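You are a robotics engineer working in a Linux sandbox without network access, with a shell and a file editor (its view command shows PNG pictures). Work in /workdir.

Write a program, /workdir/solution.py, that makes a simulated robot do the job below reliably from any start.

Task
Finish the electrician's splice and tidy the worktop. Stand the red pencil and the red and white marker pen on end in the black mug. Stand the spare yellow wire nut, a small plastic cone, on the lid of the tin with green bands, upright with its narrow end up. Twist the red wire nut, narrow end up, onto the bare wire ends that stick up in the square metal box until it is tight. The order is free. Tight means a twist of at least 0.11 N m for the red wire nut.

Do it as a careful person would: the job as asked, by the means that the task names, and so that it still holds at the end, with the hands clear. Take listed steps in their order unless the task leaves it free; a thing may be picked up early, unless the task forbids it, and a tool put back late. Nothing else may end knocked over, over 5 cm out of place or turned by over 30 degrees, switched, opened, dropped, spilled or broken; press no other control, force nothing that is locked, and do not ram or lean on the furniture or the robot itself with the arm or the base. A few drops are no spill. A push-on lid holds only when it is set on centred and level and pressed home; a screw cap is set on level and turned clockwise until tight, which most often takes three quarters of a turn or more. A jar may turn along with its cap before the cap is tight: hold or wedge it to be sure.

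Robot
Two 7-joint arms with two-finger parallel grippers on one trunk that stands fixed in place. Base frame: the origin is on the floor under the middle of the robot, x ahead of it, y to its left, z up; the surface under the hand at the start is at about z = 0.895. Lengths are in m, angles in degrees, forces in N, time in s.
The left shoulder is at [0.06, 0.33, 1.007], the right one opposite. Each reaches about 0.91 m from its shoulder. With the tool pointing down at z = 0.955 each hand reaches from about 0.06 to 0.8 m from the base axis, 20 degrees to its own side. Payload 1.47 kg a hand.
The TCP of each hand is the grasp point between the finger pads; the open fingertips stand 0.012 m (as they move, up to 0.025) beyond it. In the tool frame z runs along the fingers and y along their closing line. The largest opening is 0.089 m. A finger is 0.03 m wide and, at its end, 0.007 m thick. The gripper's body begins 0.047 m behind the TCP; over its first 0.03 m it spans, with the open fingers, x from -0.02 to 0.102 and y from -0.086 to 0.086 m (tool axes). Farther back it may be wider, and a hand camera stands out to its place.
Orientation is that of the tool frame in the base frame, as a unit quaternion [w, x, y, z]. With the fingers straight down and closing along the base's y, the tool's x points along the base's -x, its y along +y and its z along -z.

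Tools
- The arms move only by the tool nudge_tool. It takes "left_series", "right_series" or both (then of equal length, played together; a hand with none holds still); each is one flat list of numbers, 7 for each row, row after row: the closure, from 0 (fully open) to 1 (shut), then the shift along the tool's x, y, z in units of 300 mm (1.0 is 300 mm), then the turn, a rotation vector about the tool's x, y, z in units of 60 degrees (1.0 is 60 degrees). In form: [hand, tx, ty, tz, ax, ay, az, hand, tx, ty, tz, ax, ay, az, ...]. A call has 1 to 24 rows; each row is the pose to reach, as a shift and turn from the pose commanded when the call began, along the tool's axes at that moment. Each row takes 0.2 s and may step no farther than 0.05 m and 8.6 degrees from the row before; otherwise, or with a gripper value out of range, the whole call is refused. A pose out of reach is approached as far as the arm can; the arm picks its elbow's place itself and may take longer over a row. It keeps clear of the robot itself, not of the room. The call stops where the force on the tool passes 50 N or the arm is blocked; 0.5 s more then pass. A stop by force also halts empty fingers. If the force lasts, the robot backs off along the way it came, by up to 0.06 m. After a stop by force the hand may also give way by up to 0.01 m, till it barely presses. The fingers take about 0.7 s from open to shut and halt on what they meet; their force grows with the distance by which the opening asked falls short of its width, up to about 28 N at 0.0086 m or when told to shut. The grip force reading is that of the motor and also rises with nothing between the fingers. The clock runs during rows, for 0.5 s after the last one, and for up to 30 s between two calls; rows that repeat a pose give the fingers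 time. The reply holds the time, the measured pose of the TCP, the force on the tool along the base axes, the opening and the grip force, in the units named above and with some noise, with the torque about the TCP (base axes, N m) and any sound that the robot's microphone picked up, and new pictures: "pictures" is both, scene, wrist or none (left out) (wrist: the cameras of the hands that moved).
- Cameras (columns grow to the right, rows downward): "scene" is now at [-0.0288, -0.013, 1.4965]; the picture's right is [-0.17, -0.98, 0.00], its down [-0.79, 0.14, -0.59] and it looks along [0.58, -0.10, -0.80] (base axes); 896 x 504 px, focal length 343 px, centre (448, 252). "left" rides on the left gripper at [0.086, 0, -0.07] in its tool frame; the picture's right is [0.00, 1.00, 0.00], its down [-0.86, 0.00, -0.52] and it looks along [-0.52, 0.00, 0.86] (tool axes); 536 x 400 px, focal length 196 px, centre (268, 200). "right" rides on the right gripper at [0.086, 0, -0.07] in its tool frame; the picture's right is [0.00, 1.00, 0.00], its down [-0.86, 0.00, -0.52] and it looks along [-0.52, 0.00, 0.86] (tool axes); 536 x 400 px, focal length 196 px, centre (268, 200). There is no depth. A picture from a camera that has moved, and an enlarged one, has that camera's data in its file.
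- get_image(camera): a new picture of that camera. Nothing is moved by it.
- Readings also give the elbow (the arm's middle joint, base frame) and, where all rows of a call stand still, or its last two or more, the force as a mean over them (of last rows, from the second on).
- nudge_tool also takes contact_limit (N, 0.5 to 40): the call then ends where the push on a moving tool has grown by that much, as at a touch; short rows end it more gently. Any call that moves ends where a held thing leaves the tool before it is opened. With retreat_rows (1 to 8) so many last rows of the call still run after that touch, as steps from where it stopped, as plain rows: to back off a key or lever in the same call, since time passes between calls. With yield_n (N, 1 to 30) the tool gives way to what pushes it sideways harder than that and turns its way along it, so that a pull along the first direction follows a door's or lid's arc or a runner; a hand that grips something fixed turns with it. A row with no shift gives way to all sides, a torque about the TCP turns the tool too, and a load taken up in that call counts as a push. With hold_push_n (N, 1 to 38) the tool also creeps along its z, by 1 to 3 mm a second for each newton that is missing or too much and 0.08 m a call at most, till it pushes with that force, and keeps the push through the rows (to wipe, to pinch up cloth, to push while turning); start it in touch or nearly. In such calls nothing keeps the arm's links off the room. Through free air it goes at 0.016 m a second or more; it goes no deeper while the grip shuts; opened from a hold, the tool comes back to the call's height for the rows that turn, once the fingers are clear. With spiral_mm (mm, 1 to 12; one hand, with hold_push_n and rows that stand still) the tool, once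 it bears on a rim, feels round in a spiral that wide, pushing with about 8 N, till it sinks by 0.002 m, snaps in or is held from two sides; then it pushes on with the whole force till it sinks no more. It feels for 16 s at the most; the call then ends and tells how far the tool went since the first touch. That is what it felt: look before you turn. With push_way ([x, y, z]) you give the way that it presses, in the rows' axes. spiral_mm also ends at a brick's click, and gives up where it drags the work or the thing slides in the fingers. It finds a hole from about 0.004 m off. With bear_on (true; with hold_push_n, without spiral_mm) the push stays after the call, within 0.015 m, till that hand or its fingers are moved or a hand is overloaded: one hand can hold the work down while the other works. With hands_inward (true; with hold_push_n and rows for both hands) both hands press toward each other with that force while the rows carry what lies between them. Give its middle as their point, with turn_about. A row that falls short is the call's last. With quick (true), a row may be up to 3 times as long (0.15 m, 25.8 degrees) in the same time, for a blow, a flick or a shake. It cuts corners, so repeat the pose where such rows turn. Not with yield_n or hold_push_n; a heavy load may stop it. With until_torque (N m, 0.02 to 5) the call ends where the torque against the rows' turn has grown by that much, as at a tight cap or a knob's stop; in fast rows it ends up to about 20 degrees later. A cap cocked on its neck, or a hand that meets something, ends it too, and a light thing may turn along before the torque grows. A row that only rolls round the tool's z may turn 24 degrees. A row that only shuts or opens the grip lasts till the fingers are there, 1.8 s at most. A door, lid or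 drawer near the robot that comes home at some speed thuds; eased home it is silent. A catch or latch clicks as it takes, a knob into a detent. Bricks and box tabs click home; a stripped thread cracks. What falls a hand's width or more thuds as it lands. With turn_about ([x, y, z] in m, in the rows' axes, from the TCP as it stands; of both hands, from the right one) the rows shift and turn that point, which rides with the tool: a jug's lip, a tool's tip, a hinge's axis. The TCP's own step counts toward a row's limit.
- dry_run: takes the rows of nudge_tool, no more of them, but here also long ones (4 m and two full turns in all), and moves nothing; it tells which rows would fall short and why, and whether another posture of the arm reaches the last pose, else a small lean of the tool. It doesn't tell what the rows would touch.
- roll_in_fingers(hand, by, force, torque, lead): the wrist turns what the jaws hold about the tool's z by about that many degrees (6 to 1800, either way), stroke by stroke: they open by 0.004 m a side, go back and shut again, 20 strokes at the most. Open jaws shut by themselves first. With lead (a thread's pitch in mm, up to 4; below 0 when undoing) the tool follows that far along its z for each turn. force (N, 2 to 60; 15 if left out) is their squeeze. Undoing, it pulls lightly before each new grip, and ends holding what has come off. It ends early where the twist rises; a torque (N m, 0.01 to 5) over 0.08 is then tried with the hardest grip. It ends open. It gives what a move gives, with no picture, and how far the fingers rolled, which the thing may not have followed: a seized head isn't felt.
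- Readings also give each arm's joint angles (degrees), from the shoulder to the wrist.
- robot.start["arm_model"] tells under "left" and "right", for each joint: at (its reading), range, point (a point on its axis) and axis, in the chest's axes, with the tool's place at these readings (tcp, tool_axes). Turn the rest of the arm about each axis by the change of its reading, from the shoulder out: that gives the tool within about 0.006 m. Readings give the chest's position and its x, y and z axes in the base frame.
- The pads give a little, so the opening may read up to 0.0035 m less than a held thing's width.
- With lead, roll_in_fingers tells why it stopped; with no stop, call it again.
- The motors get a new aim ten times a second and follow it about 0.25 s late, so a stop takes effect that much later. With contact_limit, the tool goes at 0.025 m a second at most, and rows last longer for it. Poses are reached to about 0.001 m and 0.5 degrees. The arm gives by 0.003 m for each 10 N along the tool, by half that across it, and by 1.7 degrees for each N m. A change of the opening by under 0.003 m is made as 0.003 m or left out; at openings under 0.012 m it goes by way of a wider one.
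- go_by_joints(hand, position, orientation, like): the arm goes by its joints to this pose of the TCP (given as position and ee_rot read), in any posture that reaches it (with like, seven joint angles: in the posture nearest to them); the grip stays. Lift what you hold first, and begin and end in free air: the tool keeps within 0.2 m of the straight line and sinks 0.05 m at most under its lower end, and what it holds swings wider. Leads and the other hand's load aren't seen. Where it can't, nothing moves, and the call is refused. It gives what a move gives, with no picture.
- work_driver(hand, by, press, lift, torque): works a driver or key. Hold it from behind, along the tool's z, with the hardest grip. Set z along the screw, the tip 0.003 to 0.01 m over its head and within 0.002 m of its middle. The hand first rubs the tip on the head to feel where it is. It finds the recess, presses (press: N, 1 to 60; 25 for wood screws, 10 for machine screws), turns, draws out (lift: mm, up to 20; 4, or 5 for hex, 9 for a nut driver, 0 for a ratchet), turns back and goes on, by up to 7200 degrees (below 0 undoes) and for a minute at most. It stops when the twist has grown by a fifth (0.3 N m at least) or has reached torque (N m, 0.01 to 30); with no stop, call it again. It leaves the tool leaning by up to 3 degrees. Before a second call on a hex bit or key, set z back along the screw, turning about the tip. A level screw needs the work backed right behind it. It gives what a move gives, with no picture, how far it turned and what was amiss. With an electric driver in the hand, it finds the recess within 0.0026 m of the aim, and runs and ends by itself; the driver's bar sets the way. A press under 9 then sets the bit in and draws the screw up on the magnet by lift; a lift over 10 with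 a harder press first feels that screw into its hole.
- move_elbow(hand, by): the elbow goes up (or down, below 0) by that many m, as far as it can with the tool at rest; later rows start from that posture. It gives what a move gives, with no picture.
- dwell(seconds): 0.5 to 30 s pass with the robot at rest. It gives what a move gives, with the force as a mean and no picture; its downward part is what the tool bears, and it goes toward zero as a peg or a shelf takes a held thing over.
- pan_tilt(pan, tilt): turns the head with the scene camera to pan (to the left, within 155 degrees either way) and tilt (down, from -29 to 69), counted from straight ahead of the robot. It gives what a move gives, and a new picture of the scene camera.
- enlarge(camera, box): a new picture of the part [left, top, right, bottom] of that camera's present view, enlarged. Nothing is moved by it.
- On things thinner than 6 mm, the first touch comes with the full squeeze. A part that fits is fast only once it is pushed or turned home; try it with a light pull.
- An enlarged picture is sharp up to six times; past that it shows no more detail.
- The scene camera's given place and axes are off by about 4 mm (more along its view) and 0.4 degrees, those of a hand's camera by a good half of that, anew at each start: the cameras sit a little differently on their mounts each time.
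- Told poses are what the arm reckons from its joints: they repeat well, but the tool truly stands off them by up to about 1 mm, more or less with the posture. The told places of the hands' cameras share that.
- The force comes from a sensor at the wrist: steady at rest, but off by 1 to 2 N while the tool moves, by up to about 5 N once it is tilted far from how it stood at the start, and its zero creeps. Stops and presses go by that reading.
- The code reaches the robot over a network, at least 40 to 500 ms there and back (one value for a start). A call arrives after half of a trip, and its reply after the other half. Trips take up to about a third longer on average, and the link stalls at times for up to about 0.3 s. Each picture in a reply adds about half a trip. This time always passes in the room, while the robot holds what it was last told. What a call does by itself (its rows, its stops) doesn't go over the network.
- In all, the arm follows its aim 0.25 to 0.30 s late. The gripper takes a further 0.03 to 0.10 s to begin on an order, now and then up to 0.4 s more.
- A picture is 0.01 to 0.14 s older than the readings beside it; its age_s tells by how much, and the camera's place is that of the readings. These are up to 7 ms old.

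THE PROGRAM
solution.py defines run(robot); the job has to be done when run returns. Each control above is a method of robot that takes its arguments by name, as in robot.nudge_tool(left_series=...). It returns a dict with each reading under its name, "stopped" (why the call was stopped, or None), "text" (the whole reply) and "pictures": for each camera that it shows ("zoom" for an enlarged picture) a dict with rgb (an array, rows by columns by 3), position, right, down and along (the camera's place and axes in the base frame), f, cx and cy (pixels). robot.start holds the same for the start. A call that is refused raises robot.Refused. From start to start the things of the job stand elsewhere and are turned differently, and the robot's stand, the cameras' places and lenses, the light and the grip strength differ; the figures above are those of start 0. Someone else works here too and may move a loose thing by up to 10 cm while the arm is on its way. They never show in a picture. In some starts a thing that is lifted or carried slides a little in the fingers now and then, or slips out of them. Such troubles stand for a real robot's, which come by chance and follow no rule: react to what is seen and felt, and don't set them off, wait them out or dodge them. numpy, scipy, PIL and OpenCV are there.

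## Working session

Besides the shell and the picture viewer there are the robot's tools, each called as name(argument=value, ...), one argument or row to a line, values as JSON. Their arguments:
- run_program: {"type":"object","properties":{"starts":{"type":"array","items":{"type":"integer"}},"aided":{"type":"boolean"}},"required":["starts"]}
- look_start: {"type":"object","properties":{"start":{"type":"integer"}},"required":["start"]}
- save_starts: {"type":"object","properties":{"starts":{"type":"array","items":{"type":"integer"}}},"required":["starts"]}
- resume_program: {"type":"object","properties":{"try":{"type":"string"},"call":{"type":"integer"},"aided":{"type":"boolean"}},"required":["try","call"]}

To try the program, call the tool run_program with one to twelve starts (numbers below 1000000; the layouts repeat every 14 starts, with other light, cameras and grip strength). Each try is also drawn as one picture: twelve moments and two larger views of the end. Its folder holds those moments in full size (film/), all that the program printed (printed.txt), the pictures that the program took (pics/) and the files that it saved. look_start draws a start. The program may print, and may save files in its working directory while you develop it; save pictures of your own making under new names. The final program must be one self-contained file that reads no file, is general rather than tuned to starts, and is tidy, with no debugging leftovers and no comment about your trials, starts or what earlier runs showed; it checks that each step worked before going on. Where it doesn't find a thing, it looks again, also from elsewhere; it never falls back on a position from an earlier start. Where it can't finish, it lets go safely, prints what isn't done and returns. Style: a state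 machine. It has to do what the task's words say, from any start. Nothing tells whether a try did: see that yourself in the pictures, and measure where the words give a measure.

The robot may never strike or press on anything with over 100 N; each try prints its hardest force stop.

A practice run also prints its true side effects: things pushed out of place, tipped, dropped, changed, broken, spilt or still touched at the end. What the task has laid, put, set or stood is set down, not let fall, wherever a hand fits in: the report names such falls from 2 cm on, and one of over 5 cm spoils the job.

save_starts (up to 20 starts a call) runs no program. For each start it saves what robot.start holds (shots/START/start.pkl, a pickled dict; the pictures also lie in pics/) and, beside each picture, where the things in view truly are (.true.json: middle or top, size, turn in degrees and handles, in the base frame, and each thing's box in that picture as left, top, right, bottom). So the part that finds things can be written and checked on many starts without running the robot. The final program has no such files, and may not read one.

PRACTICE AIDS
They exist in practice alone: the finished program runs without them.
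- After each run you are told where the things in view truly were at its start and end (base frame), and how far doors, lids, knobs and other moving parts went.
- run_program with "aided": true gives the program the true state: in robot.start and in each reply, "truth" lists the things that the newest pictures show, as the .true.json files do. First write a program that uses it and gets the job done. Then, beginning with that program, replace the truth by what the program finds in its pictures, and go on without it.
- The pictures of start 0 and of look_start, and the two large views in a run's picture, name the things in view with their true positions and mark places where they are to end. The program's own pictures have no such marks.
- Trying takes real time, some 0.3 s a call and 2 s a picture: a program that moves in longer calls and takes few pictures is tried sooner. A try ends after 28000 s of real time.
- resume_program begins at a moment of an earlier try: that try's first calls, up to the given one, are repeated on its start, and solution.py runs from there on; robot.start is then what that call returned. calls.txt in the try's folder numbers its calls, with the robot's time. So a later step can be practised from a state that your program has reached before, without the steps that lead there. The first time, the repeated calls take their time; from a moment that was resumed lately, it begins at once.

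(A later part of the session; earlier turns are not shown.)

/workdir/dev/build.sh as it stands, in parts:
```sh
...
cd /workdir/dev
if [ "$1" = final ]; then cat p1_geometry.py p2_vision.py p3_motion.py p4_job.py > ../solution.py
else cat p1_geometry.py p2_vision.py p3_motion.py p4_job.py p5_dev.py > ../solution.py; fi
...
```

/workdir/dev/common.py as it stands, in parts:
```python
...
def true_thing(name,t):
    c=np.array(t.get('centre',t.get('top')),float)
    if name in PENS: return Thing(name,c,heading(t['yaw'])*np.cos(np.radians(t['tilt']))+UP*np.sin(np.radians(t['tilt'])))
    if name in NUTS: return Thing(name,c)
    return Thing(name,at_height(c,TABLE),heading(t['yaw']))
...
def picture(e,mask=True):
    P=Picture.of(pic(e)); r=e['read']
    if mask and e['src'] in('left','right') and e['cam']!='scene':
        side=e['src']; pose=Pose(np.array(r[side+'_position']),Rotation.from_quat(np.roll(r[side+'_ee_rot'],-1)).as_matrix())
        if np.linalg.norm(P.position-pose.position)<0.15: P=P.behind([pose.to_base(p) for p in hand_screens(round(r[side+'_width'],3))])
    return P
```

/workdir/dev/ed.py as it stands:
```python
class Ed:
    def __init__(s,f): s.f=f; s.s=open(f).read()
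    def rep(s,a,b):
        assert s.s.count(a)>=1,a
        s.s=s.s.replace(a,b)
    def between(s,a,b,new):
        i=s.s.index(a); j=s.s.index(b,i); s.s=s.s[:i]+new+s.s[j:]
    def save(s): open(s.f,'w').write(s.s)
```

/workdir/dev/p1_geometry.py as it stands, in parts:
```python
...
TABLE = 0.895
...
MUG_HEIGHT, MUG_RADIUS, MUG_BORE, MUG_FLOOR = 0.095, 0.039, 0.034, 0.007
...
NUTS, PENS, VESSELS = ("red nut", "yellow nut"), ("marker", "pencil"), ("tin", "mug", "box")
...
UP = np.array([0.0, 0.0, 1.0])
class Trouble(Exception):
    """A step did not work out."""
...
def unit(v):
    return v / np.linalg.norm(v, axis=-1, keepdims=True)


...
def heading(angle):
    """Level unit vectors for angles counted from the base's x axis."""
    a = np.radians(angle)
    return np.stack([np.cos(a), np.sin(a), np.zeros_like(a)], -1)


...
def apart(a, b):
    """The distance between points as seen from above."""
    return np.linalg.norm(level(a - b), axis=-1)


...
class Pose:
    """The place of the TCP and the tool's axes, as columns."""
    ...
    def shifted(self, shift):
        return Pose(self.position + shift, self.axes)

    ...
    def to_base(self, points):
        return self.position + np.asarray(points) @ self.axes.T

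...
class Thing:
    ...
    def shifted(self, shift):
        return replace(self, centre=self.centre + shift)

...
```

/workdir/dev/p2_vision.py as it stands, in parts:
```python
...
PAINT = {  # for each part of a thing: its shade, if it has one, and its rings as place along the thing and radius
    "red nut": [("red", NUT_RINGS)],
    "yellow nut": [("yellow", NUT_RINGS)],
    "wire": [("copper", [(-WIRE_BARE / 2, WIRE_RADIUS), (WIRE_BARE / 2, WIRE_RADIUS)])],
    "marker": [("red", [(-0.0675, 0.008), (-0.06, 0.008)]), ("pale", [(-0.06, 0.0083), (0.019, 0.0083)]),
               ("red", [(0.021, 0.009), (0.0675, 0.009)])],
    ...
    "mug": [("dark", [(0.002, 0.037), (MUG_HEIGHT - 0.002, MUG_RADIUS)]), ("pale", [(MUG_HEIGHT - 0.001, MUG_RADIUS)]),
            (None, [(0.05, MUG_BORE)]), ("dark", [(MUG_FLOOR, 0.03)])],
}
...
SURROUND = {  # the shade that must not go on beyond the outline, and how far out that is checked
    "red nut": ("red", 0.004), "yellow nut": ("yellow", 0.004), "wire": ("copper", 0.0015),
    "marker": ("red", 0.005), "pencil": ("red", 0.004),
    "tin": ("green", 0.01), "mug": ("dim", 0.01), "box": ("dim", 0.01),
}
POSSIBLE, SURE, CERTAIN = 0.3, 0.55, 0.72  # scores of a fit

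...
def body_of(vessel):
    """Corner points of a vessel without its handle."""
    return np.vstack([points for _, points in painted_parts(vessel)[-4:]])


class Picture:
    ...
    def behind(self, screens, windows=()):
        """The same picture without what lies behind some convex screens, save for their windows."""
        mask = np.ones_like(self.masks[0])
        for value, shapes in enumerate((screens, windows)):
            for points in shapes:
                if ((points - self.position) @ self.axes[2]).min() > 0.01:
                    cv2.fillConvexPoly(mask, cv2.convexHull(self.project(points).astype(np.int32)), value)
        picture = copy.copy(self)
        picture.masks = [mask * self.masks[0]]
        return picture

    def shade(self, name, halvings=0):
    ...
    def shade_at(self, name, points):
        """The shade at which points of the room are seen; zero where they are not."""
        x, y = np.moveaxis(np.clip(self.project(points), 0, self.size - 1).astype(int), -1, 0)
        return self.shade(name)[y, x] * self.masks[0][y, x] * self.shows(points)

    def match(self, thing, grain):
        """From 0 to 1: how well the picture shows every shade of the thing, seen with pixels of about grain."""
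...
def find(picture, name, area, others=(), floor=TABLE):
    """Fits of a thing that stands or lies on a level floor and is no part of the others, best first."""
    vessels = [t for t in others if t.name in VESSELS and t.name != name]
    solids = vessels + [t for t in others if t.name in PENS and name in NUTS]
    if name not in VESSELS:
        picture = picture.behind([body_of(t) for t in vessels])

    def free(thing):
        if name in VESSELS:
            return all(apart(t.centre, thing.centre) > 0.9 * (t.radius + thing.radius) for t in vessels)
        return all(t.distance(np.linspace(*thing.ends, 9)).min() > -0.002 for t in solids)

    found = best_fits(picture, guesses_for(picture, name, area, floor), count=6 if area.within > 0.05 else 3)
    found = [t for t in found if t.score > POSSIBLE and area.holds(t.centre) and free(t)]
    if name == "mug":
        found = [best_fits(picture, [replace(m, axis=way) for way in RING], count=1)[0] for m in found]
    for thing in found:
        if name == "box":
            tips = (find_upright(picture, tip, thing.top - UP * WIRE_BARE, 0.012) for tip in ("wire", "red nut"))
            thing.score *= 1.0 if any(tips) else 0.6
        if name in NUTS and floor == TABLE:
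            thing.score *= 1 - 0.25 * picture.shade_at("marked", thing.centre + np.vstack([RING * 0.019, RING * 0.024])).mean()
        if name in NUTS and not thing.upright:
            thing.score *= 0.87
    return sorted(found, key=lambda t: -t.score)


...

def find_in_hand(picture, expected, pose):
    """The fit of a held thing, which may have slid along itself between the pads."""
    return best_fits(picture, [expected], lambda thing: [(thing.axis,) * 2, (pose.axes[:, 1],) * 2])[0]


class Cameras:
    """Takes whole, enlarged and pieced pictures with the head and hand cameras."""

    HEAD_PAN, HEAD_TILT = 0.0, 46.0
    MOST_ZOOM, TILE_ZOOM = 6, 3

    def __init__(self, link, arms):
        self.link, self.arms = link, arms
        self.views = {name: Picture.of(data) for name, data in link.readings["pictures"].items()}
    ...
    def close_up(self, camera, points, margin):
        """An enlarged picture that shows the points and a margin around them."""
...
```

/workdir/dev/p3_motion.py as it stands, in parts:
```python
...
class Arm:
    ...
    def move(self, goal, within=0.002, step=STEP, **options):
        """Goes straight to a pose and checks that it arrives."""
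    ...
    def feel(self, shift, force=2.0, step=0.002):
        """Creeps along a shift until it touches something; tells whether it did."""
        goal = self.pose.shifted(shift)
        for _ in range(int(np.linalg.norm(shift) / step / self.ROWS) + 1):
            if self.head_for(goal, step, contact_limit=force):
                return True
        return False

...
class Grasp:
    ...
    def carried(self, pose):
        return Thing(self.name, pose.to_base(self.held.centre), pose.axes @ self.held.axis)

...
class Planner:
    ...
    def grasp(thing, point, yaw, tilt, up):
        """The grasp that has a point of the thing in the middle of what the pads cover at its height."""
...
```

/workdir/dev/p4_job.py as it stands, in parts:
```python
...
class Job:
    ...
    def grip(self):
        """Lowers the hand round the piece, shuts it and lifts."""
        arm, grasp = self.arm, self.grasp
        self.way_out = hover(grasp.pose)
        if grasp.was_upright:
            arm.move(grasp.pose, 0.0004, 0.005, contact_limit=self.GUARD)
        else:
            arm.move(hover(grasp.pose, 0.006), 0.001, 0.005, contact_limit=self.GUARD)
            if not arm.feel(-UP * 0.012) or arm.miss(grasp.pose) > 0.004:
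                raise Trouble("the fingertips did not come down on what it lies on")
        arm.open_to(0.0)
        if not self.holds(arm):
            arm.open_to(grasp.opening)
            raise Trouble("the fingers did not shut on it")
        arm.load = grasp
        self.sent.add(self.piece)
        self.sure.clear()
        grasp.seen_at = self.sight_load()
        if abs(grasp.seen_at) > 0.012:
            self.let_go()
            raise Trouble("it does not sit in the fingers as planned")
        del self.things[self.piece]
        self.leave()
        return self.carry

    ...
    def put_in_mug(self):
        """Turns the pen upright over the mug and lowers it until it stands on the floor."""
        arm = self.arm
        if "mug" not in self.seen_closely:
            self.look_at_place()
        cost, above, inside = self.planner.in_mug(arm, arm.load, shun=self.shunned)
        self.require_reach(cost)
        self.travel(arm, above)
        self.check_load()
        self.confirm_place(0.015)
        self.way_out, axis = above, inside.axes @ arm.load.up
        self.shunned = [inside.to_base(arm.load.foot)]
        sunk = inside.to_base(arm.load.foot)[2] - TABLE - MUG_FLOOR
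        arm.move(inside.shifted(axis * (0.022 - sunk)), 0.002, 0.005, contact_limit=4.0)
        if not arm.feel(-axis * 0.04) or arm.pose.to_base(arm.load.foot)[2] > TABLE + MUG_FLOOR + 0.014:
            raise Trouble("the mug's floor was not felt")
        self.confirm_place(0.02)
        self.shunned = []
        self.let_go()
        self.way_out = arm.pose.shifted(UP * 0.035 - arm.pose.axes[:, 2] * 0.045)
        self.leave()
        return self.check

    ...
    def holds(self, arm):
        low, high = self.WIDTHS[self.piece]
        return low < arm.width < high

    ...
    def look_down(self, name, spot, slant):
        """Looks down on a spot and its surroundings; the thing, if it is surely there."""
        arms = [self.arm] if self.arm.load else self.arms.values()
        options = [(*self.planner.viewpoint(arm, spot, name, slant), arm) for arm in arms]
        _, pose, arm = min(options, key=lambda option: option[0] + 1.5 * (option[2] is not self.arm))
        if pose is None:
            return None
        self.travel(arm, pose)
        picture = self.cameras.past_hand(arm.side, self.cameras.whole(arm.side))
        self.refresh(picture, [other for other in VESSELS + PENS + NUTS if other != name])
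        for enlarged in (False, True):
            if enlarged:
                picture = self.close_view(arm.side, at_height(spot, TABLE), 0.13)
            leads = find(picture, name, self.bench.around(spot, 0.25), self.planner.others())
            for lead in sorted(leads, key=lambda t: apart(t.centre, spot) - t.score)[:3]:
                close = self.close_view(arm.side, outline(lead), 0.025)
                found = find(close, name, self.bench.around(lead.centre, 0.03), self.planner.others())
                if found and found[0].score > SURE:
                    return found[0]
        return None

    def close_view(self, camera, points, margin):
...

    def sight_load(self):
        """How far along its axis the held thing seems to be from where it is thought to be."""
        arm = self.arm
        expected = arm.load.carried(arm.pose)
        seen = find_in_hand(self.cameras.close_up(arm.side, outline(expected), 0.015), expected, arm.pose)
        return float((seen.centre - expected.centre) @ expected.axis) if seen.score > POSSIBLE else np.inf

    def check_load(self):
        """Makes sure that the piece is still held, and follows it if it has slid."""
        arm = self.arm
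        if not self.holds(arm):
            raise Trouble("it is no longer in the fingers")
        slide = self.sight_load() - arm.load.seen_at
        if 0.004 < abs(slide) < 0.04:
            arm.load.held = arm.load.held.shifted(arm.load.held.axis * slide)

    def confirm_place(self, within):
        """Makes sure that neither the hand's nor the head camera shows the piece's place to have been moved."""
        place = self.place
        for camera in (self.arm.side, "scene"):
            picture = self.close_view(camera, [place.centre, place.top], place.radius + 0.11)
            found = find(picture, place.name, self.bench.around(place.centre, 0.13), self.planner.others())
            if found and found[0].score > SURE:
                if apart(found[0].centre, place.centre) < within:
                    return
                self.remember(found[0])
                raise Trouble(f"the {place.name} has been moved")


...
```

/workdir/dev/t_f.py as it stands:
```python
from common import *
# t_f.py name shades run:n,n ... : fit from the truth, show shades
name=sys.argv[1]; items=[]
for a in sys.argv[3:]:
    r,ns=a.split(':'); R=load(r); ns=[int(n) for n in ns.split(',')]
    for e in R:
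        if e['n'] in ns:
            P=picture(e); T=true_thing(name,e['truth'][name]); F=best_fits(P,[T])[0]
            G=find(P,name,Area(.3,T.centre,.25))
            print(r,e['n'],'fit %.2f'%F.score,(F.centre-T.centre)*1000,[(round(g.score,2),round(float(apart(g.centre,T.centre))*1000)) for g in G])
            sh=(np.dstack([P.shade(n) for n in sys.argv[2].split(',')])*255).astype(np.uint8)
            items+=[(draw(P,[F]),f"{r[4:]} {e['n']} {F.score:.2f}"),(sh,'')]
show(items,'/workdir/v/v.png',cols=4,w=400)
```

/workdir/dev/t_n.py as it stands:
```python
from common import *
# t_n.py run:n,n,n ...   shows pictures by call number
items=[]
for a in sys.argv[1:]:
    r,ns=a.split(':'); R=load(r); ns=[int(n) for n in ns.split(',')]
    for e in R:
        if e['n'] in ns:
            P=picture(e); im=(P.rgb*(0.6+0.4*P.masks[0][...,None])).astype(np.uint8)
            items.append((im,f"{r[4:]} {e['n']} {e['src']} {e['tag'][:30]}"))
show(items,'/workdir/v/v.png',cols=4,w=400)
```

View /workdir/v/v.png

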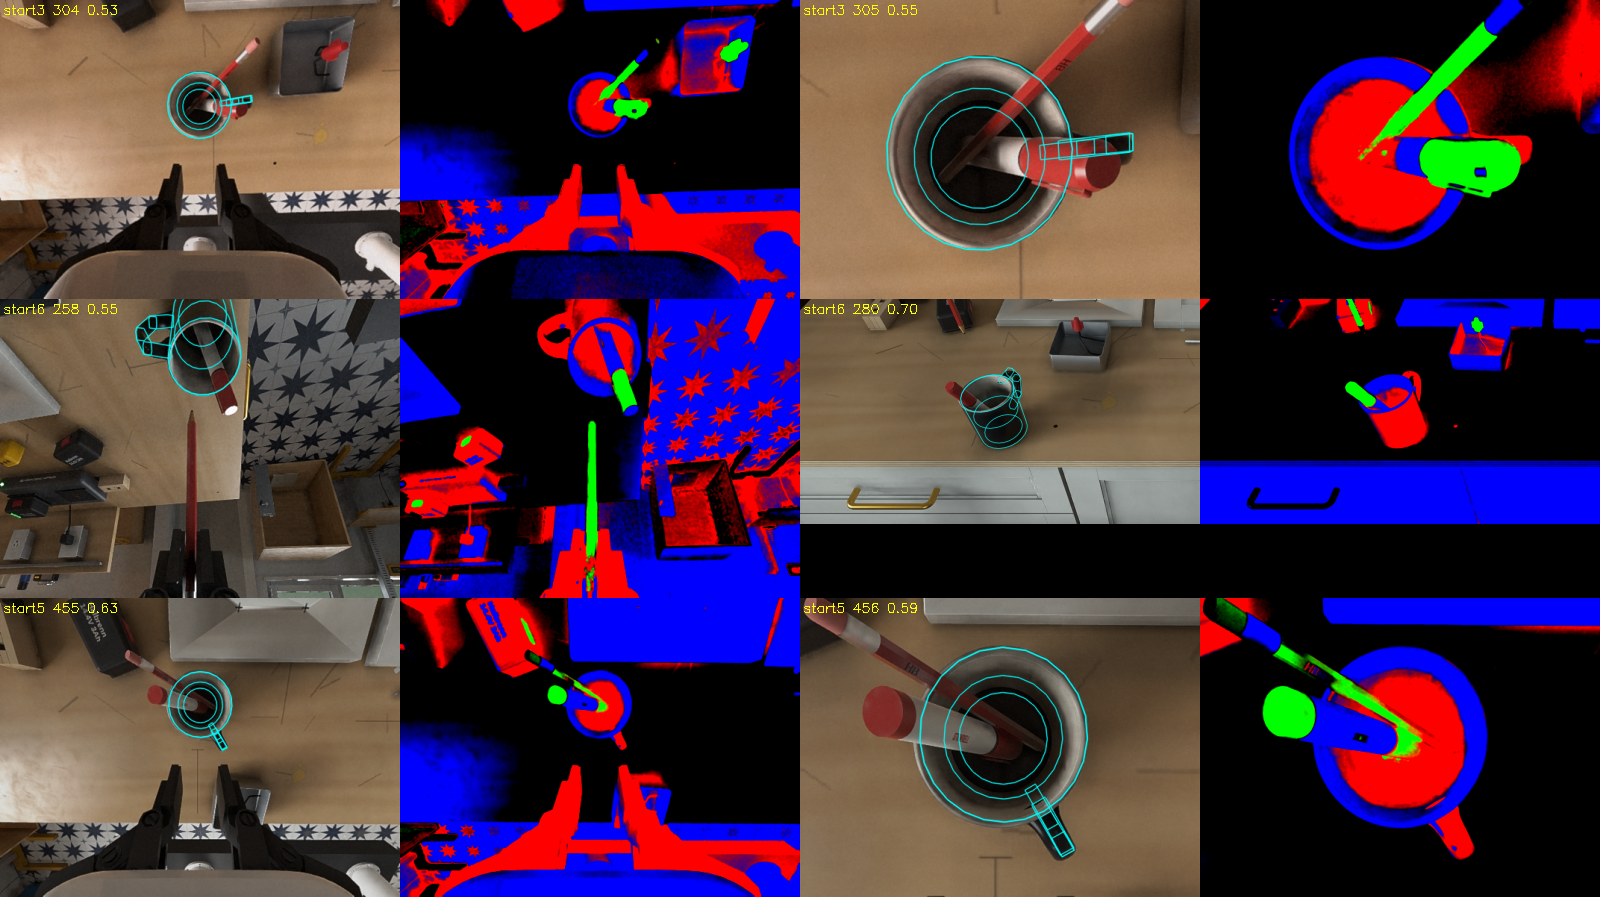

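```bash
cd /workdir/dev; python3 - <<'EOF'
from ed import Ed
e=Ed('p2_vision.py')
e.rep('(None, [(0.05, MUG_BORE)]), ("dark", [(MUG_FLOOR, 0.03)])]','("plain", [(0.07, MUG_BORE)]), ("dark", [(0.03, 0.032)])]')
e.rep('''        picture = copy.copy(self)
        picture.masks = [mask * self.masks[0]]
        return picture
''','''        return self.masked(mask)

    def masked(self, mask):
        picture = copy.copy(self)
        picture.masks = [mask * self.masks[0]]
        return picture
''')
e.rep('''    if name not in VESSELS:
        picture = picture.behind([body_of(t) for t in vessels])
''','''    if name == "mug":
        picture = picture.masked(1 - picture.shade("red"))
    elif name not in VESSELS:
        picture = picture.behind([body_of(t) for t in vessels])
''')
e.between('def find_in_hand(','class Cameras','''def slide_in_hand(picture, thing, up):
    """How far toward its foot a held thing is from where it is thought to be, by its bands of colour; None if unseen."""
    shade, reach = SURROUND[thing.name][0], min(0.04, thing.length / 2)
    places, slides = np.arange(-0.1 * thing.length, thing.length / 2 + reach, 0.0005), np.arange(-reach, reach, 0.0005)
    across = unit(np.cross(up, picture.position - thing.centre))
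    line = thing.centre + np.cross(across, up) * thing.radius - np.outer(places, up)
    strip = line[:, None] + np.outer(np.linspace(-1, 1, 15), across) * (thing.radius + 0.002)
    seen = np.sort(picture.shade_at(shade, strip), 1)[:, -3:].mean(1)
    along = (slides[:, None] - places) * np.sign(up @ thing.axis)
    painted = np.any([(along > rings[0][0]) & (along < rings[-1][0]) for s, rings in PAINT[thing.name] if s == shade], 0)
    best = np.argmax(painted @ (seen - 0.4))
    return float(slides[best]) if painted[best].any() and seen[painted[best]].mean() > 0.5 else None


''')
e.save()
e=Ed('p4_job.py')
e.between('    def sight_load(self):','    def confirm_place','''    def sight_load(self):
        """How far toward its foot the held thing seems to be from where it is thought to be; infinite if unseen."""
        arm, pose = self.arm, self.arm.pose
        held, up = arm.load.carried(pose), pose.axes @ arm.load.up
        picture = self.cameras.close_up(arm.side, [*held.ends, held.centre - up * held.length * 0.8], 0.015)
        slide = slide_in_hand(picture, held, up)
        return np.inf if slide is None else slide

    def check_load(self):
        """Makes sure that the piece is still held, and follows it if it has slid."""
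        load = self.arm.load
        if not self.holds(self.arm):
            raise Trouble("it is no longer in the fingers")
        slide = self.sight_load() - load.seen_at
        if 0.002 < abs(slide) < 0.025:
            load.held = load.held.shifted(-load.up * slide)

''')
e.rep('if abs(grasp.seen_at) > 0.012:','if abs(grasp.seen_at) > 0.015:')
e.rep('''        sunk = inside.to_base(arm.load.foot)[2] - TABLE - MUG_FLOOR
        arm.move(inside.shifted(axis * (0.022 - sunk)), 0.002, 0.005, contact_limit=4.0)
        if not arm.feel(-axis * 0.04) or arm.pose.to_base(arm.load.foot)[2] > TABLE + MUG_FLOOR + 0.014:
''','''        sunk = inside.to_base(arm.load.foot)[2] - TABLE - MUG_FLOOR
        arm.move(inside.shifted(axis * (0.022 - sunk)), 0.002, 0.005, contact_limit=4.0)
        if not arm.feel(-axis * 0.05) or arm.pose.to_base(arm.load.foot)[2] > TABLE + MUG_FLOOR + 0.016:
''')
e.rep('''                if found and found[0].score > SURE:
                    return found[0]
        return None
''','''                if found and self.believes(found[0]):
                    return found[0]
        return None

    def believes(self, thing):
        """Whether a fit is good enough: a poorer one will do where the thing is known to be."""
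        known = self.things.get(thing.name)
        return thing.score > (LIKELY if known and apart(known.centre, thing.centre) < 0.018 else SURE)
''')
e.rep('''            if found and found[0].score > SURE:
                if apart''','''            if found and self.believes(found[0]):
                if apart''')
e.save()
e=Ed('p2_vision.py'); e.rep('POSSIBLE, SURE, CERTAIN = 0.3, 0.55, 0.72','POSSIBLE, LIKELY, SURE, CERTAIN = 0.3, 0.45, 0.55, 0.72'); e.save()
EOF
python3 t_f.py mug dark,red,pale 011_start3:304,305 011_start6:258,280 011_start5:455,456 011_start1:252,253
cat > t_h.py <<'EOF'
from common import *
for d in sys.argv[1:]:
    R=load(d); o={}
    for e in R:
        if 'sight_load' in e['tag']:
            name=e['tag'].split('/')[0].split(' ',1)[1]; t=e['truth'][name]; T=true_thing(name,t); P=picture(e,False)
            if t['at']!=e['n']: continue
            r=e['read']; side=e['src']; pose=Pose(np.array(r[side+'_position']),Rotation.from_quat(np.roll(r[side+'_ee_rot'],-1)).as_matrix())
            if name in NUTS:
                if t['tilt']>3: continue
                up=UP
            else:
                if abs(T.centre[2]-pose.position[2])<0.04: T.axis=heading(t['yaw'])
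                else: T.axis=UP
                up=T.axis*np.sign(T.axis@(pose.position-T.centre))
                if name=='marker': T=max([T,replace(T,axis=-T.axis)],key=lambda t:P.match(t,.002))
            v=slide_in_hand(P,T,up); o.setdefault(name,[]).append(None if v is None else round(v*1000,1))
    print(d,o)
EOF
python3 t_h.py 011_start{0,1,2,3,5,6}; grep -B3 "look_down None" ../runs/011_start6/log.txt | head -12 | cut -c1-150;  python3 t_n.py 011_start6:15,16,17,22,23,24,25,26 011_start5:449,450,451,452,453
```

```text
011_start3 304 fit 0.60 [-2. -0.  0.] [(0.71, 2), (0.48, 141), (0.47, 145), (0.42, 211), (0.36, 154)]
011_start3 305 fit 0.66 [-2. -0.  0.] [(0.76, 2), (0.76, 2), (0.75, 2)]
011_start6 258 fit 0.67 [1.2 0.7 0. ] [(0.71, 2), (0.71, 3), (0.71, 3), (0.34, 222)]
011_start6 280 fit 0.83 [2.  6.7 0. ] [(0.89, 8), (0.89, 9), (0.43, 203), (0.41, 206), (0.4, 212), (0.34, 224)]
011_start5 455 fit 0.72 [ 1.4 -0.3  0. ] [(0.75, 1), (0.37, 131), (0.34, 38)]
011_start5 456 fit 0.68 [ 0.5 -0.9  0. ] [(0.72, 2), (0.72, 2), (0.71, 2), (0.71, 2)]
011_start0 {'red nut': [0.0, 0.0, 1.0], 'yellow nut': [-1.0, -1.0, 0.0, -1.0, -0.5], 'marker': [-2.0, -1.5, -0.5], 'pencil': [5.5, 6.0, 4.5]}
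011_start1 {'red nut': [4.0, 3.5, 3.5], 'yellow nut': [-3.0, -3.5, -3.0], 'marker': [3.0, 3.0, 13.5], 'pencil': [4.5, 5.0, 2.0]}
011_start2 {'red nut': [0.5, -1.0, -1.5], 'yellow nut': [-2.0, -1.0, -1.5], 'marker': [-1.5, -2.0, 7.0], 'pencil': [-3.5, -4.0, 6.0]}
011_start3 {'red nut': [0.5, 0.0, -0.5], 'yellow nut': [2.0, 2.5, 1.0], 'marker': [-5.0, -5.0, 0.0], 'pencil': [0.5, 0.5, -9.5, 0.5, 1.0, 0.0]}
011_start5 {'red nut': [-4.0, -3.5, -3.5], 'yellow nut': [2.0, 0.5, -0.5, 1.0, 0.5], 'marker': [0.5, 0.0, -3.0], 'pencil': [5.5, 5.5, 14.0]}
011_start6 {'red nut': [6.5, 3.0, 1.5], 'yellow nut': [0.0, -1.0, -1.0], 'marker': [0.5, 0.0, 7.0], 'pencil': [8.5, 9.5, 4.5, 39.5, 5.0, 39.5, 22.5, 39.5, 39.5, 39.5, 21.0, 39.5, 39.5, 39.5, 22.0, 39.5, 39.5, 39.5]}
[0 t0.0] STATE survey red nut left q [  38  -15    4   83    1  112 -138]
[17 t16.2]    look_down None
[26 t20.9]    look_down None
--
[140 t198.3]   TRUTH in hand yellow nut [-0.9  0.1  0.6] tilt 50 thought 40 w 0.0159
[141 t198.3]   TRUTH in hand yellow nut [-0.9  0.1  0.6] tilt 50 thought 40 w 0.0159
[142 t198.3]   TRUTH in hand yellow nut [-0.9  0.1  0.6] tilt 50 thought 40 w 0.0159
[142 t198.3]    look_down None
```

View /workdir/v/v.png

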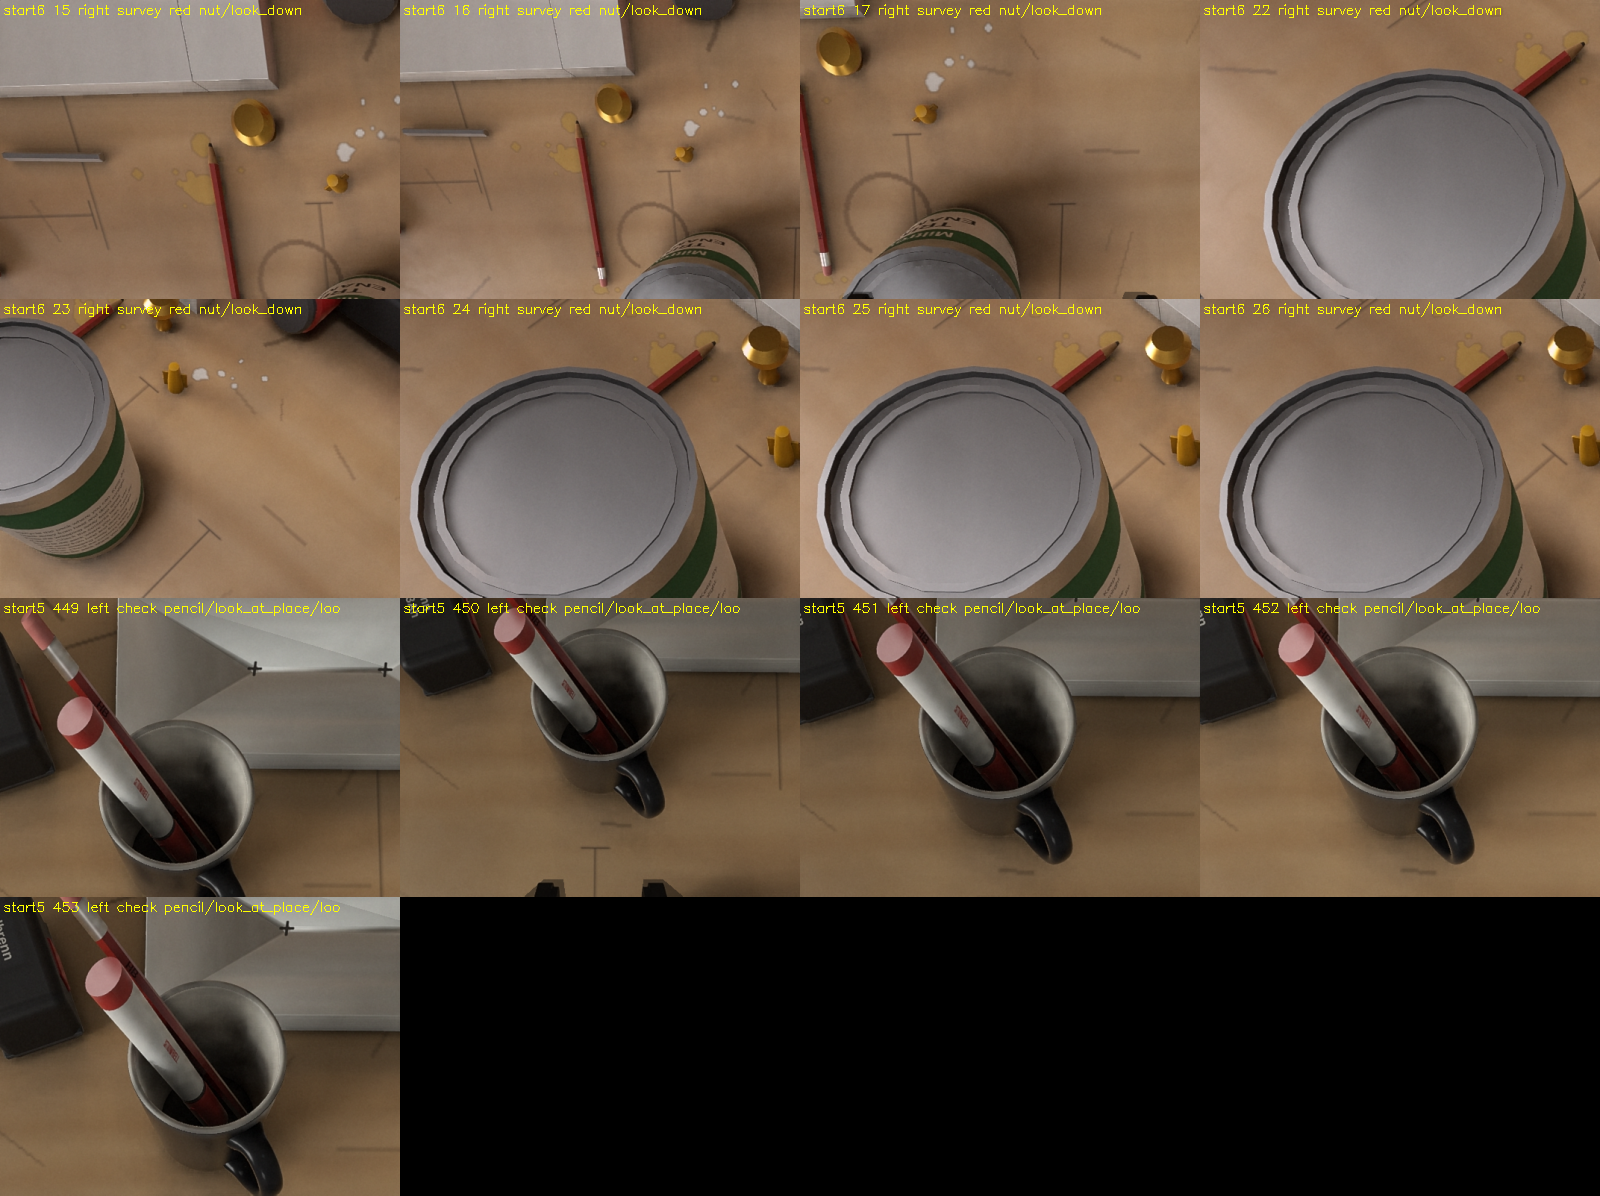

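```bash
cd /workdir; ls; ls dev runs; wc -l dev/p*.py; cat dev/build.sh
```

```text
dev
pics
runs
shots
solution.py
start0
v
dev:
aided1.py
base0.py
build.sh
common.py
data.py
ed.py
kin0.py
lg.sh
mont.py
old
p1_geometry.py
p2_camera.py
p2_vision.py
p3_motion.py
p4_job.py
p5_dev.py
rec.py
sm.py
t_b.py
t_c.py
t_cls.py
t_col.py
t_d.py
t_dim.py
t_e.py
t_f.py
t_find.py
t_h.py
t_misc.py
t_mug.py
t_n.py
t_plan.py
t_reach.py
t_s.py
t_v.py
t_wrist.py
t_y.py

runs:
002_start0
003_start0
004_start0
005_start0
006_start0
007_start0
008_start0
009_start1
009_start10
009_start11
009_start12
009_start2
009_start3
009_start4
009_start5
009_start6
009_start7
009_start8
009_start9
010_start0
010_start1
010_start2
010_start3
011_start0
011_start1
011_start2
011_start3
011_start5
011_start6
  319 dev/p1_geometry.py
   75 dev/p2_camera.py
  417 dev/p2_vision.py
  320 dev/p3_motion.py
  565 dev/p4_job.py
   94 dev/p5_dev.py
 1790 total
#!/bin/bash
cd /workdir/dev
if [ "$1" = final ]; then cat p1_geometry.py p2_vision.py p3_motion.py p4_job.py > ../solution.py
else cat p1_geometry.py p2_vision.py p3_motion.py p4_job.py p5_dev.py > ../solution.py; fi
python3 -m py_compile ../solution.py && rm -rf ../__pycache__; python3 -m pyflakes ../solution.py 2>/dev/null | head
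```

```bash
cd /workdir; cat dev/p1_geometry.py
```

```text
"""Twists the red wire nut onto the splice, stands the yellow one on the tin, and the two pens in the mug.

Things are found by fitting their painted shapes to the pictures: roughly with the head camera, then
closely with a hand's camera. The job itself is the state machine Job, at the end of the file.
Lengths are in metres, angles in degrees, forces in newtons.
"""

import contextlib
import copy
import functools
import itertools
from dataclasses import dataclass, field, replace

import cv2
import numpy as np
from scipy.spatial.transform import Rotation

TABLE = 0.895
WORKTOP = np.array([[0.27, -0.66], [0.83, 0.66]])  # the part of the bench that is searched
NUT_HEIGHT, NUT_BASE, NUT_TOP = 0.026, 0.0074, 0.0042
MUG_HEIGHT, MUG_RADIUS, MUG_BORE, MUG_FLOOR = 0.095, 0.039, 0.034, 0.007
TIN_HEIGHT, TIN_RADIUS = 0.120, 0.054
BOX_HEIGHT, BOX_HALF = 0.040, 0.050
WIRE_HEIGHT, WIRE_BARE, WIRE_RADIUS = 0.073, 0.010, 0.0015
SIZES = {  # length along the axis, and radius
    "red nut": (NUT_HEIGHT, NUT_BASE), "yellow nut": (NUT_HEIGHT, NUT_BASE),
    "marker": (0.135, 0.009), "pencil": (0.172, 0.0038), "wire": (WIRE_BARE, WIRE_RADIUS),
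    "tin": (2 * TIN_RADIUS, TIN_RADIUS), "mug": (2 * MUG_RADIUS, MUG_RADIUS), "box": (2 * BOX_HALF, BOX_HALF),
}
NUTS, PENS, VESSELS = ("red nut", "yellow nut"), ("marker", "pencil"), ("tin", "mug", "box")
FULL_OPENING, FINGER_HALF = 0.089, 0.015
UP = np.array([0.0, 0.0, 1.0])


class Trouble(Exception):
    """A step did not work out."""


# ----------------------------------------------------------------- geometry

def unit(v):
    return v / np.linalg.norm(v, axis=-1, keepdims=True)


def wrap(angle):
    return (angle + 180.0) % 360.0 - 180.0


def heading(angle):
    """Level unit vectors for angles counted from the base's x axis."""
    a = np.radians(angle)
    return np.stack([np.cos(a), np.sin(a), np.zeros_like(a)], -1)


def bearing(v):
    return np.degrees(np.arctan2(v[..., 1], v[..., 0]))


def level(v):
    return np.asarray(v) * [1.0, 1.0, 0.0]


def apart(a, b):
    """The distance between points as seen from above."""
    return np.linalg.norm(level(a - b), axis=-1)


def at_height(point, z):
    return level(point) + UP * z


def turn(axis, radians):
    return Rotation.from_rotvec(np.multiply.outer(radians, axis)).as_matrix()


def grid(*axes):
    return np.array(list(itertools.product(*axes)), float)


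@dataclass
class Area:
    """The part of the worktop that lies behind its front edge and within some distance of a point."""
    front: float = WORKTOP[0, 0]
    middle: np.ndarray = field(default_factory=UP.copy)
    within: float = np.inf

    def around(self, middle, within):
        return Area(self.front, middle, within)

    def holds(self, points, inset=-0.01):
        x, y = points[..., 0], points[..., 1]
        return ((x > self.front + inset) & (x < WORKTOP[1, 0]) & (y > WORKTOP[0, 1]) & (y < WORKTOP[1, 1])
                & (apart(points, self.middle) < self.within))


@dataclass
class Pose:
    """The place of the TCP and the tool's axes, as columns."""
    position: np.ndarray
    axes: np.ndarray

    @classmethod
    def facing(cls, yaw, tilt=0.0):
        """The pose at the origin with the camera on the side of yaw and the fingers swung toward it by tilt."""
        side, t = heading(yaw), np.radians(tilt)
        x, z = side * np.cos(t) + UP * np.sin(t), side * np.sin(t) - UP * np.cos(t)
        return cls(np.zeros(3), np.stack([x, np.cross(z, x), z], 1))

    @property
    def yaw(self):
        return float(bearing(self.axes[:, 1])) + 90.0

    @property
    def tilt(self):
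        return float(np.degrees(np.arctan2(self.axes[2, 0], -self.axes[2, 2])))

    def shifted(self, shift):
        return Pose(self.position + shift, self.axes)

    def with_point(self, in_tool, in_base):
        """The pose, shifted so that a point of the tool lies on a point of the room."""
        return self.shifted(in_base - self.to_base(in_tool))

    def to_base(self, points):
        return self.position + np.asarray(points) @ self.axes.T

    def to_tool(self, points):
        return (np.asarray(points) - self.position) @ self.axes

    def spin_to(self, other):
        return Rotation.from_matrix(self.axes.T @ other.axes).as_rotvec(degrees=True)


@dataclass
class Thing:
    """A thing in the base frame, and how well it fitted its last picture.

    A pen's or nut's axis runs along it, toward the nut's narrow end. A vessel's centre lies on
    the table, and its axis is level: toward the mug's handle, or along a wall of the box.
    """
    name: str
    centre: np.ndarray
    axis: np.ndarray = field(default_factory=UP.copy)
    score: float = 0.0

    @property
    def length(self):
        return SIZES[self.name][0]

    @property
    def radius(self):
        return SIZES[self.name][1]

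    @property
    def ends(self):
        return self.centre + np.outer([-0.5, 0.5], self.axis) * self.length

    @property
    def upright(self):
        return abs(self.axis[2]) > 0.7

    @property
    def bottom(self):
        """The height of a pen's or nut's lowest point."""
        return self.ends[:, 2].min() - (0.0 if self.upright else self.radius * (1.0 if self.name in PENS else 0.6))

    @property
    def top(self):
        """The middle of a vessel's top."""
        return self.centre + UP * {"tin": TIN_HEIGHT, "mug": MUG_HEIGHT, "box": WIRE_HEIGHT}[self.name]

    def shifted(self, shift):
        return replace(self, centre=self.centre + shift)

    def with_ends(self, first, second):
        axis = unit(second - first)
        return replace(self, centre=(first + second) / 2, axis=axis)

    def distance(self, points):
        """How far points are from the thing's surface; below zero inside."""
        d = points - self.centre
        along = d @ self.axis
        if self.name not in VESSELS:
            nearest = np.clip(along, -self.length / 2, self.length / 2)[..., None] * self.axis
            return np.linalg.norm(d - nearest, axis=-1) - self.radius
        radial, across, z = np.hypot(d[..., 0], d[..., 1]), d @ np.cross(UP, self.axis), d[..., 2]

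        def solid(aside, above):
            return np.minimum(np.maximum(aside, above), 0) + np.hypot(np.maximum(aside, 0), np.maximum(above, 0))

        if self.name == "tin":
            return solid(radial - TIN_RADIUS, z - TIN_HEIGHT)
        if self.name == "mug":
            wall = solid(np.maximum(radial - MUG_RADIUS, MUG_BORE - radial), z - MUG_HEIGHT)
            handle = solid(np.maximum(abs(along - 0.057) - 0.021, abs(across) - 0.009), z - MUG_HEIGHT + 0.005)
            return np.minimum(wall, handle)
        walls = solid(abs(np.maximum(abs(along), abs(across)) - BOX_HALF + 0.002) - 0.002, z - BOX_HEIGHT)
        return np.minimum(walls, solid(radial - 0.005, z - WIRE_HEIGHT))


def finger_reach(opening):
    """How far the fingertips stand beyond the TCP."""
    return float(np.interp(opening, [0, 0.018, 0.027, 0.044, 0.062, FULL_OPENING],
                           [0.0244, 0.0252, 0.0251, 0.0237, 0.0206, 0.012]))


@functools.lru_cache
def hand_points(opening):
    """Points on the hand in the tool frame: those of the finger ends, and those of the rest."""
    tip, half, xs = finger_reach(opening), opening / 2, [-FINGER_HALF, 0, FINGER_HALF]

    def both(y):
        return [-y, y]

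    fingers = np.vstack([grid(xs, both(half) + both(half + 0.007), [tip, tip - 0.009]),
                         grid(xs, both(half + 0.013), [tip - 0.018, tip - 0.03])])
    rest = [grid(xs, both(half + 0.02), [tip - 0.038, tip - 0.05]),
            grid(xs, both(0.04 + 0.4 * opening), [-0.036]),
            grid([-0.02, 0.02], both(0.058 + 0.32 * opening), [-0.047, -0.062, -0.077]),
            grid([-0.022, 0, 0.022], np.linspace(-0.05, 0.05, 7), [-0.047]),
            grid([0.07, 0.086, 0.102], [-0.017, 0, 0.017], [-0.049, -0.07, -0.095]),
            grid([0.05, 0.07], [0], [-0.08, -0.11, -0.14])]
    for z, x in ((-0.065, 0.028), (-0.085, 0.033), (-0.11, 0.038), (-0.14, 0.04)):
        rest += [grid(both(x), np.linspace(-0.045, 0.045, 5), [z]), grid([0], both(0.055), [z])]
    for z in (-0.17, -0.2, -0.23, -0.26):
        rest.append(heading(np.arange(0, 360, 45.0)) * 0.047 + UP * z)
    return fingers, np.vstack(rest)


def hand_screens(opening):
    """The two fingers and the palm as convex sets of points in the tool frame."""
    points = np.vstack(hand_points(opening))
    x, y, z = points.T
    palm = points[(z < -0.04) & (z > -0.08) & (x < 0.04)]
    roots = grid([-FINGER_HALF, FINGER_HALF], [0.012, 0.06], [-0.047])
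    finger = np.vstack([points[(z > -0.04) & (y > 0)], roots])
    return finger, finger * [1, -1, 1], palm


class Kinematics:
    """Forward and closed-form inverse kinematics of one arm, from the robot's own model."""

    def __init__(self, model, chest):
        self.at, self.limits = np.array(model["at"]), np.array(model["range"])
        self.points, self.axes = np.array(model["point"]) + chest, unit(np.array(model["axis"]))
        self.tcp, self.tool = np.array(model["tcp"]) + chest, np.array(model["tool_axes"]).T
        tcp, tool, points, axes = self.forward(np.zeros(7))
        self.shoulder, self.tool_zero, self.sense = points[1], np.round(tool), np.round(axes.sum(1))
        self.upper, self.fore, self.hand = np.diff([points[1], points[3], points[4], tcp], axis=0) * [1, 0, 1]

    def forward(self, joints):
        """TCP, tool axes, and a point and the axis of each joint."""
        turns = Rotation.from_rotvec(self.axes * np.radians(joints - self.at)[:, None]).as_matrix()
        rot, shift, points, axes = np.eye(3), np.zeros(3), [], []
        for point, axis, step in zip(self.points, self.axes, turns):
            points.append(rot @ point + shift)
            axes.append(rot @ axis)
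            shift, rot = shift + rot @ (point - step @ point), rot @ step
        return rot @ self.tcp + shift, rot @ self.tool, np.array(points), np.array(axes)

    def shape(self, joints):
        """The tool's pose, and points along the middle of the upper arm, forearm and wrist."""
        tcp, tool, p, _ = self.forward(joints)
        links = np.linspace(p[1], p[2], 6)[2:], np.linspace(p[3], p[4], 8), np.linspace(p[4], p[6], 3)
        return Pose(tcp, tool), np.vstack(links)

    def solutions(self, pose):
        """All postures for a pose, over a sweep of the last joint."""
        y_axis = [0, 1.0, 0]
        q7 = np.radians(np.arange(-168.0, 169.0, 3.0))
        wrist = pose.axes @ self.tool_zero.T @ turn(UP, -q7)
        span = pose.position - wrist @ self.hand - self.shoulder
        upper, fore = np.linalg.norm(self.upper), np.linalg.norm(self.fore)
        bend = ((span ** 2).sum(1) - upper ** 2 - fore ** 2) / (2 * upper * fore)
        q4 = (np.arccos(np.clip(bend, -1, 1)) + np.arctan2(self.upper[0], self.upper[2])
              - np.arctan2(self.fore[0], self.fore[2]))
        elbow = turn(y_axis, q4)
        own_span, own_fore, span = unit(self.upper + elbow @ self.fore), elbow[:, :, 2], unit(span)
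        a, b = (wrist[:, :, 0] * span).sum(1), (wrist[:, :, 2] * span).sum(1)
        cone = (own_span * own_fore).sum(1) / np.hypot(a, b)
        keep = (abs(bend) < 0.9999) & (abs(cone) < 1)
        q7, wrist, span, q4, elbow, own_span, own_fore, a, b, cone = (
            v[keep] for v in (q7, wrist, span, q4, elbow, own_span, own_fore, a, b, cone))

        def frame(u, v):
            normal = unit(np.cross(u, v))
            return np.stack([u, normal, np.cross(u, normal)], 2)

        found = []
        for side in (1, -1):
            t = np.arctan2(a, b) + side * np.arccos(cone)
            forearm = wrist[:, :, 0] * np.sin(t)[:, None] + wrist[:, :, 2] * np.cos(t)[:, None]
            arm = frame(span, forearm) @ frame(own_span, own_fore).transpose(0, 2, 1)
            rest = (arm @ elbow).transpose(0, 2, 1) @ wrist
            q5, q6 = np.arctan2(-rest[:, 0, 1], rest[:, 1, 1]), np.arctan2(-rest[:, 2, 0], rest[:, 2, 2])
            for flip in (1, -1):
                q1 = np.arctan2(flip * arm[:, 1, 2], flip * arm[:, 0, 2])
                q2 = flip * np.arccos(np.clip(arm[:, 2, 2], -1, 1))
                q3 = np.arctan2(flip * arm[:, 2, 1], -flip * arm[:, 2, 0])
                found.append(np.stack([q1, q2, q3, q4, q5, q6, q7], 1))
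        joints = np.degrees(np.vstack(found)) * self.sense
        return joints[((joints > self.limits[:, 0] + 4) & (joints < self.limits[:, 1] - 4)).all(1)]

    def posture(self, pose, near=None):
        """The easiest elbow-up posture for a pose and its strain; None and infinity if out of reach."""
        q = self.solutions(pose)
        q = q[(abs(q[:, 2]) < 60) & (abs(q[:, 4]) < 125) & (q[:, 5] > 12) & (q[:, 3] > 33) & (q[:, 3] < 150)]
        if not len(q):
            return None, np.inf
        strain = ((q[:, 2] / 45) ** 2 + (q[:, 4] / 100) ** 4 + (q[:, 6] / 160) ** 6
                  + np.maximum(0, (58 - q[:, 3]) / 15) ** 2 + np.maximum(0, (35 - q[:, 5]) / 20) ** 2
                  + np.maximum(0, (q[:, 5] - 125) / 20) ** 2)
        if near is not None:
            strain += (((q - near) / 60) ** 2).sum(1)
        return q[np.argmin(strain)], float(strain.min())

    def outward(self, point):
        """The bearing of a point from the shoulder: the tool's yaw there in the middle of the last joint's range."""
        return float(bearing(point - self.shoulder))
```

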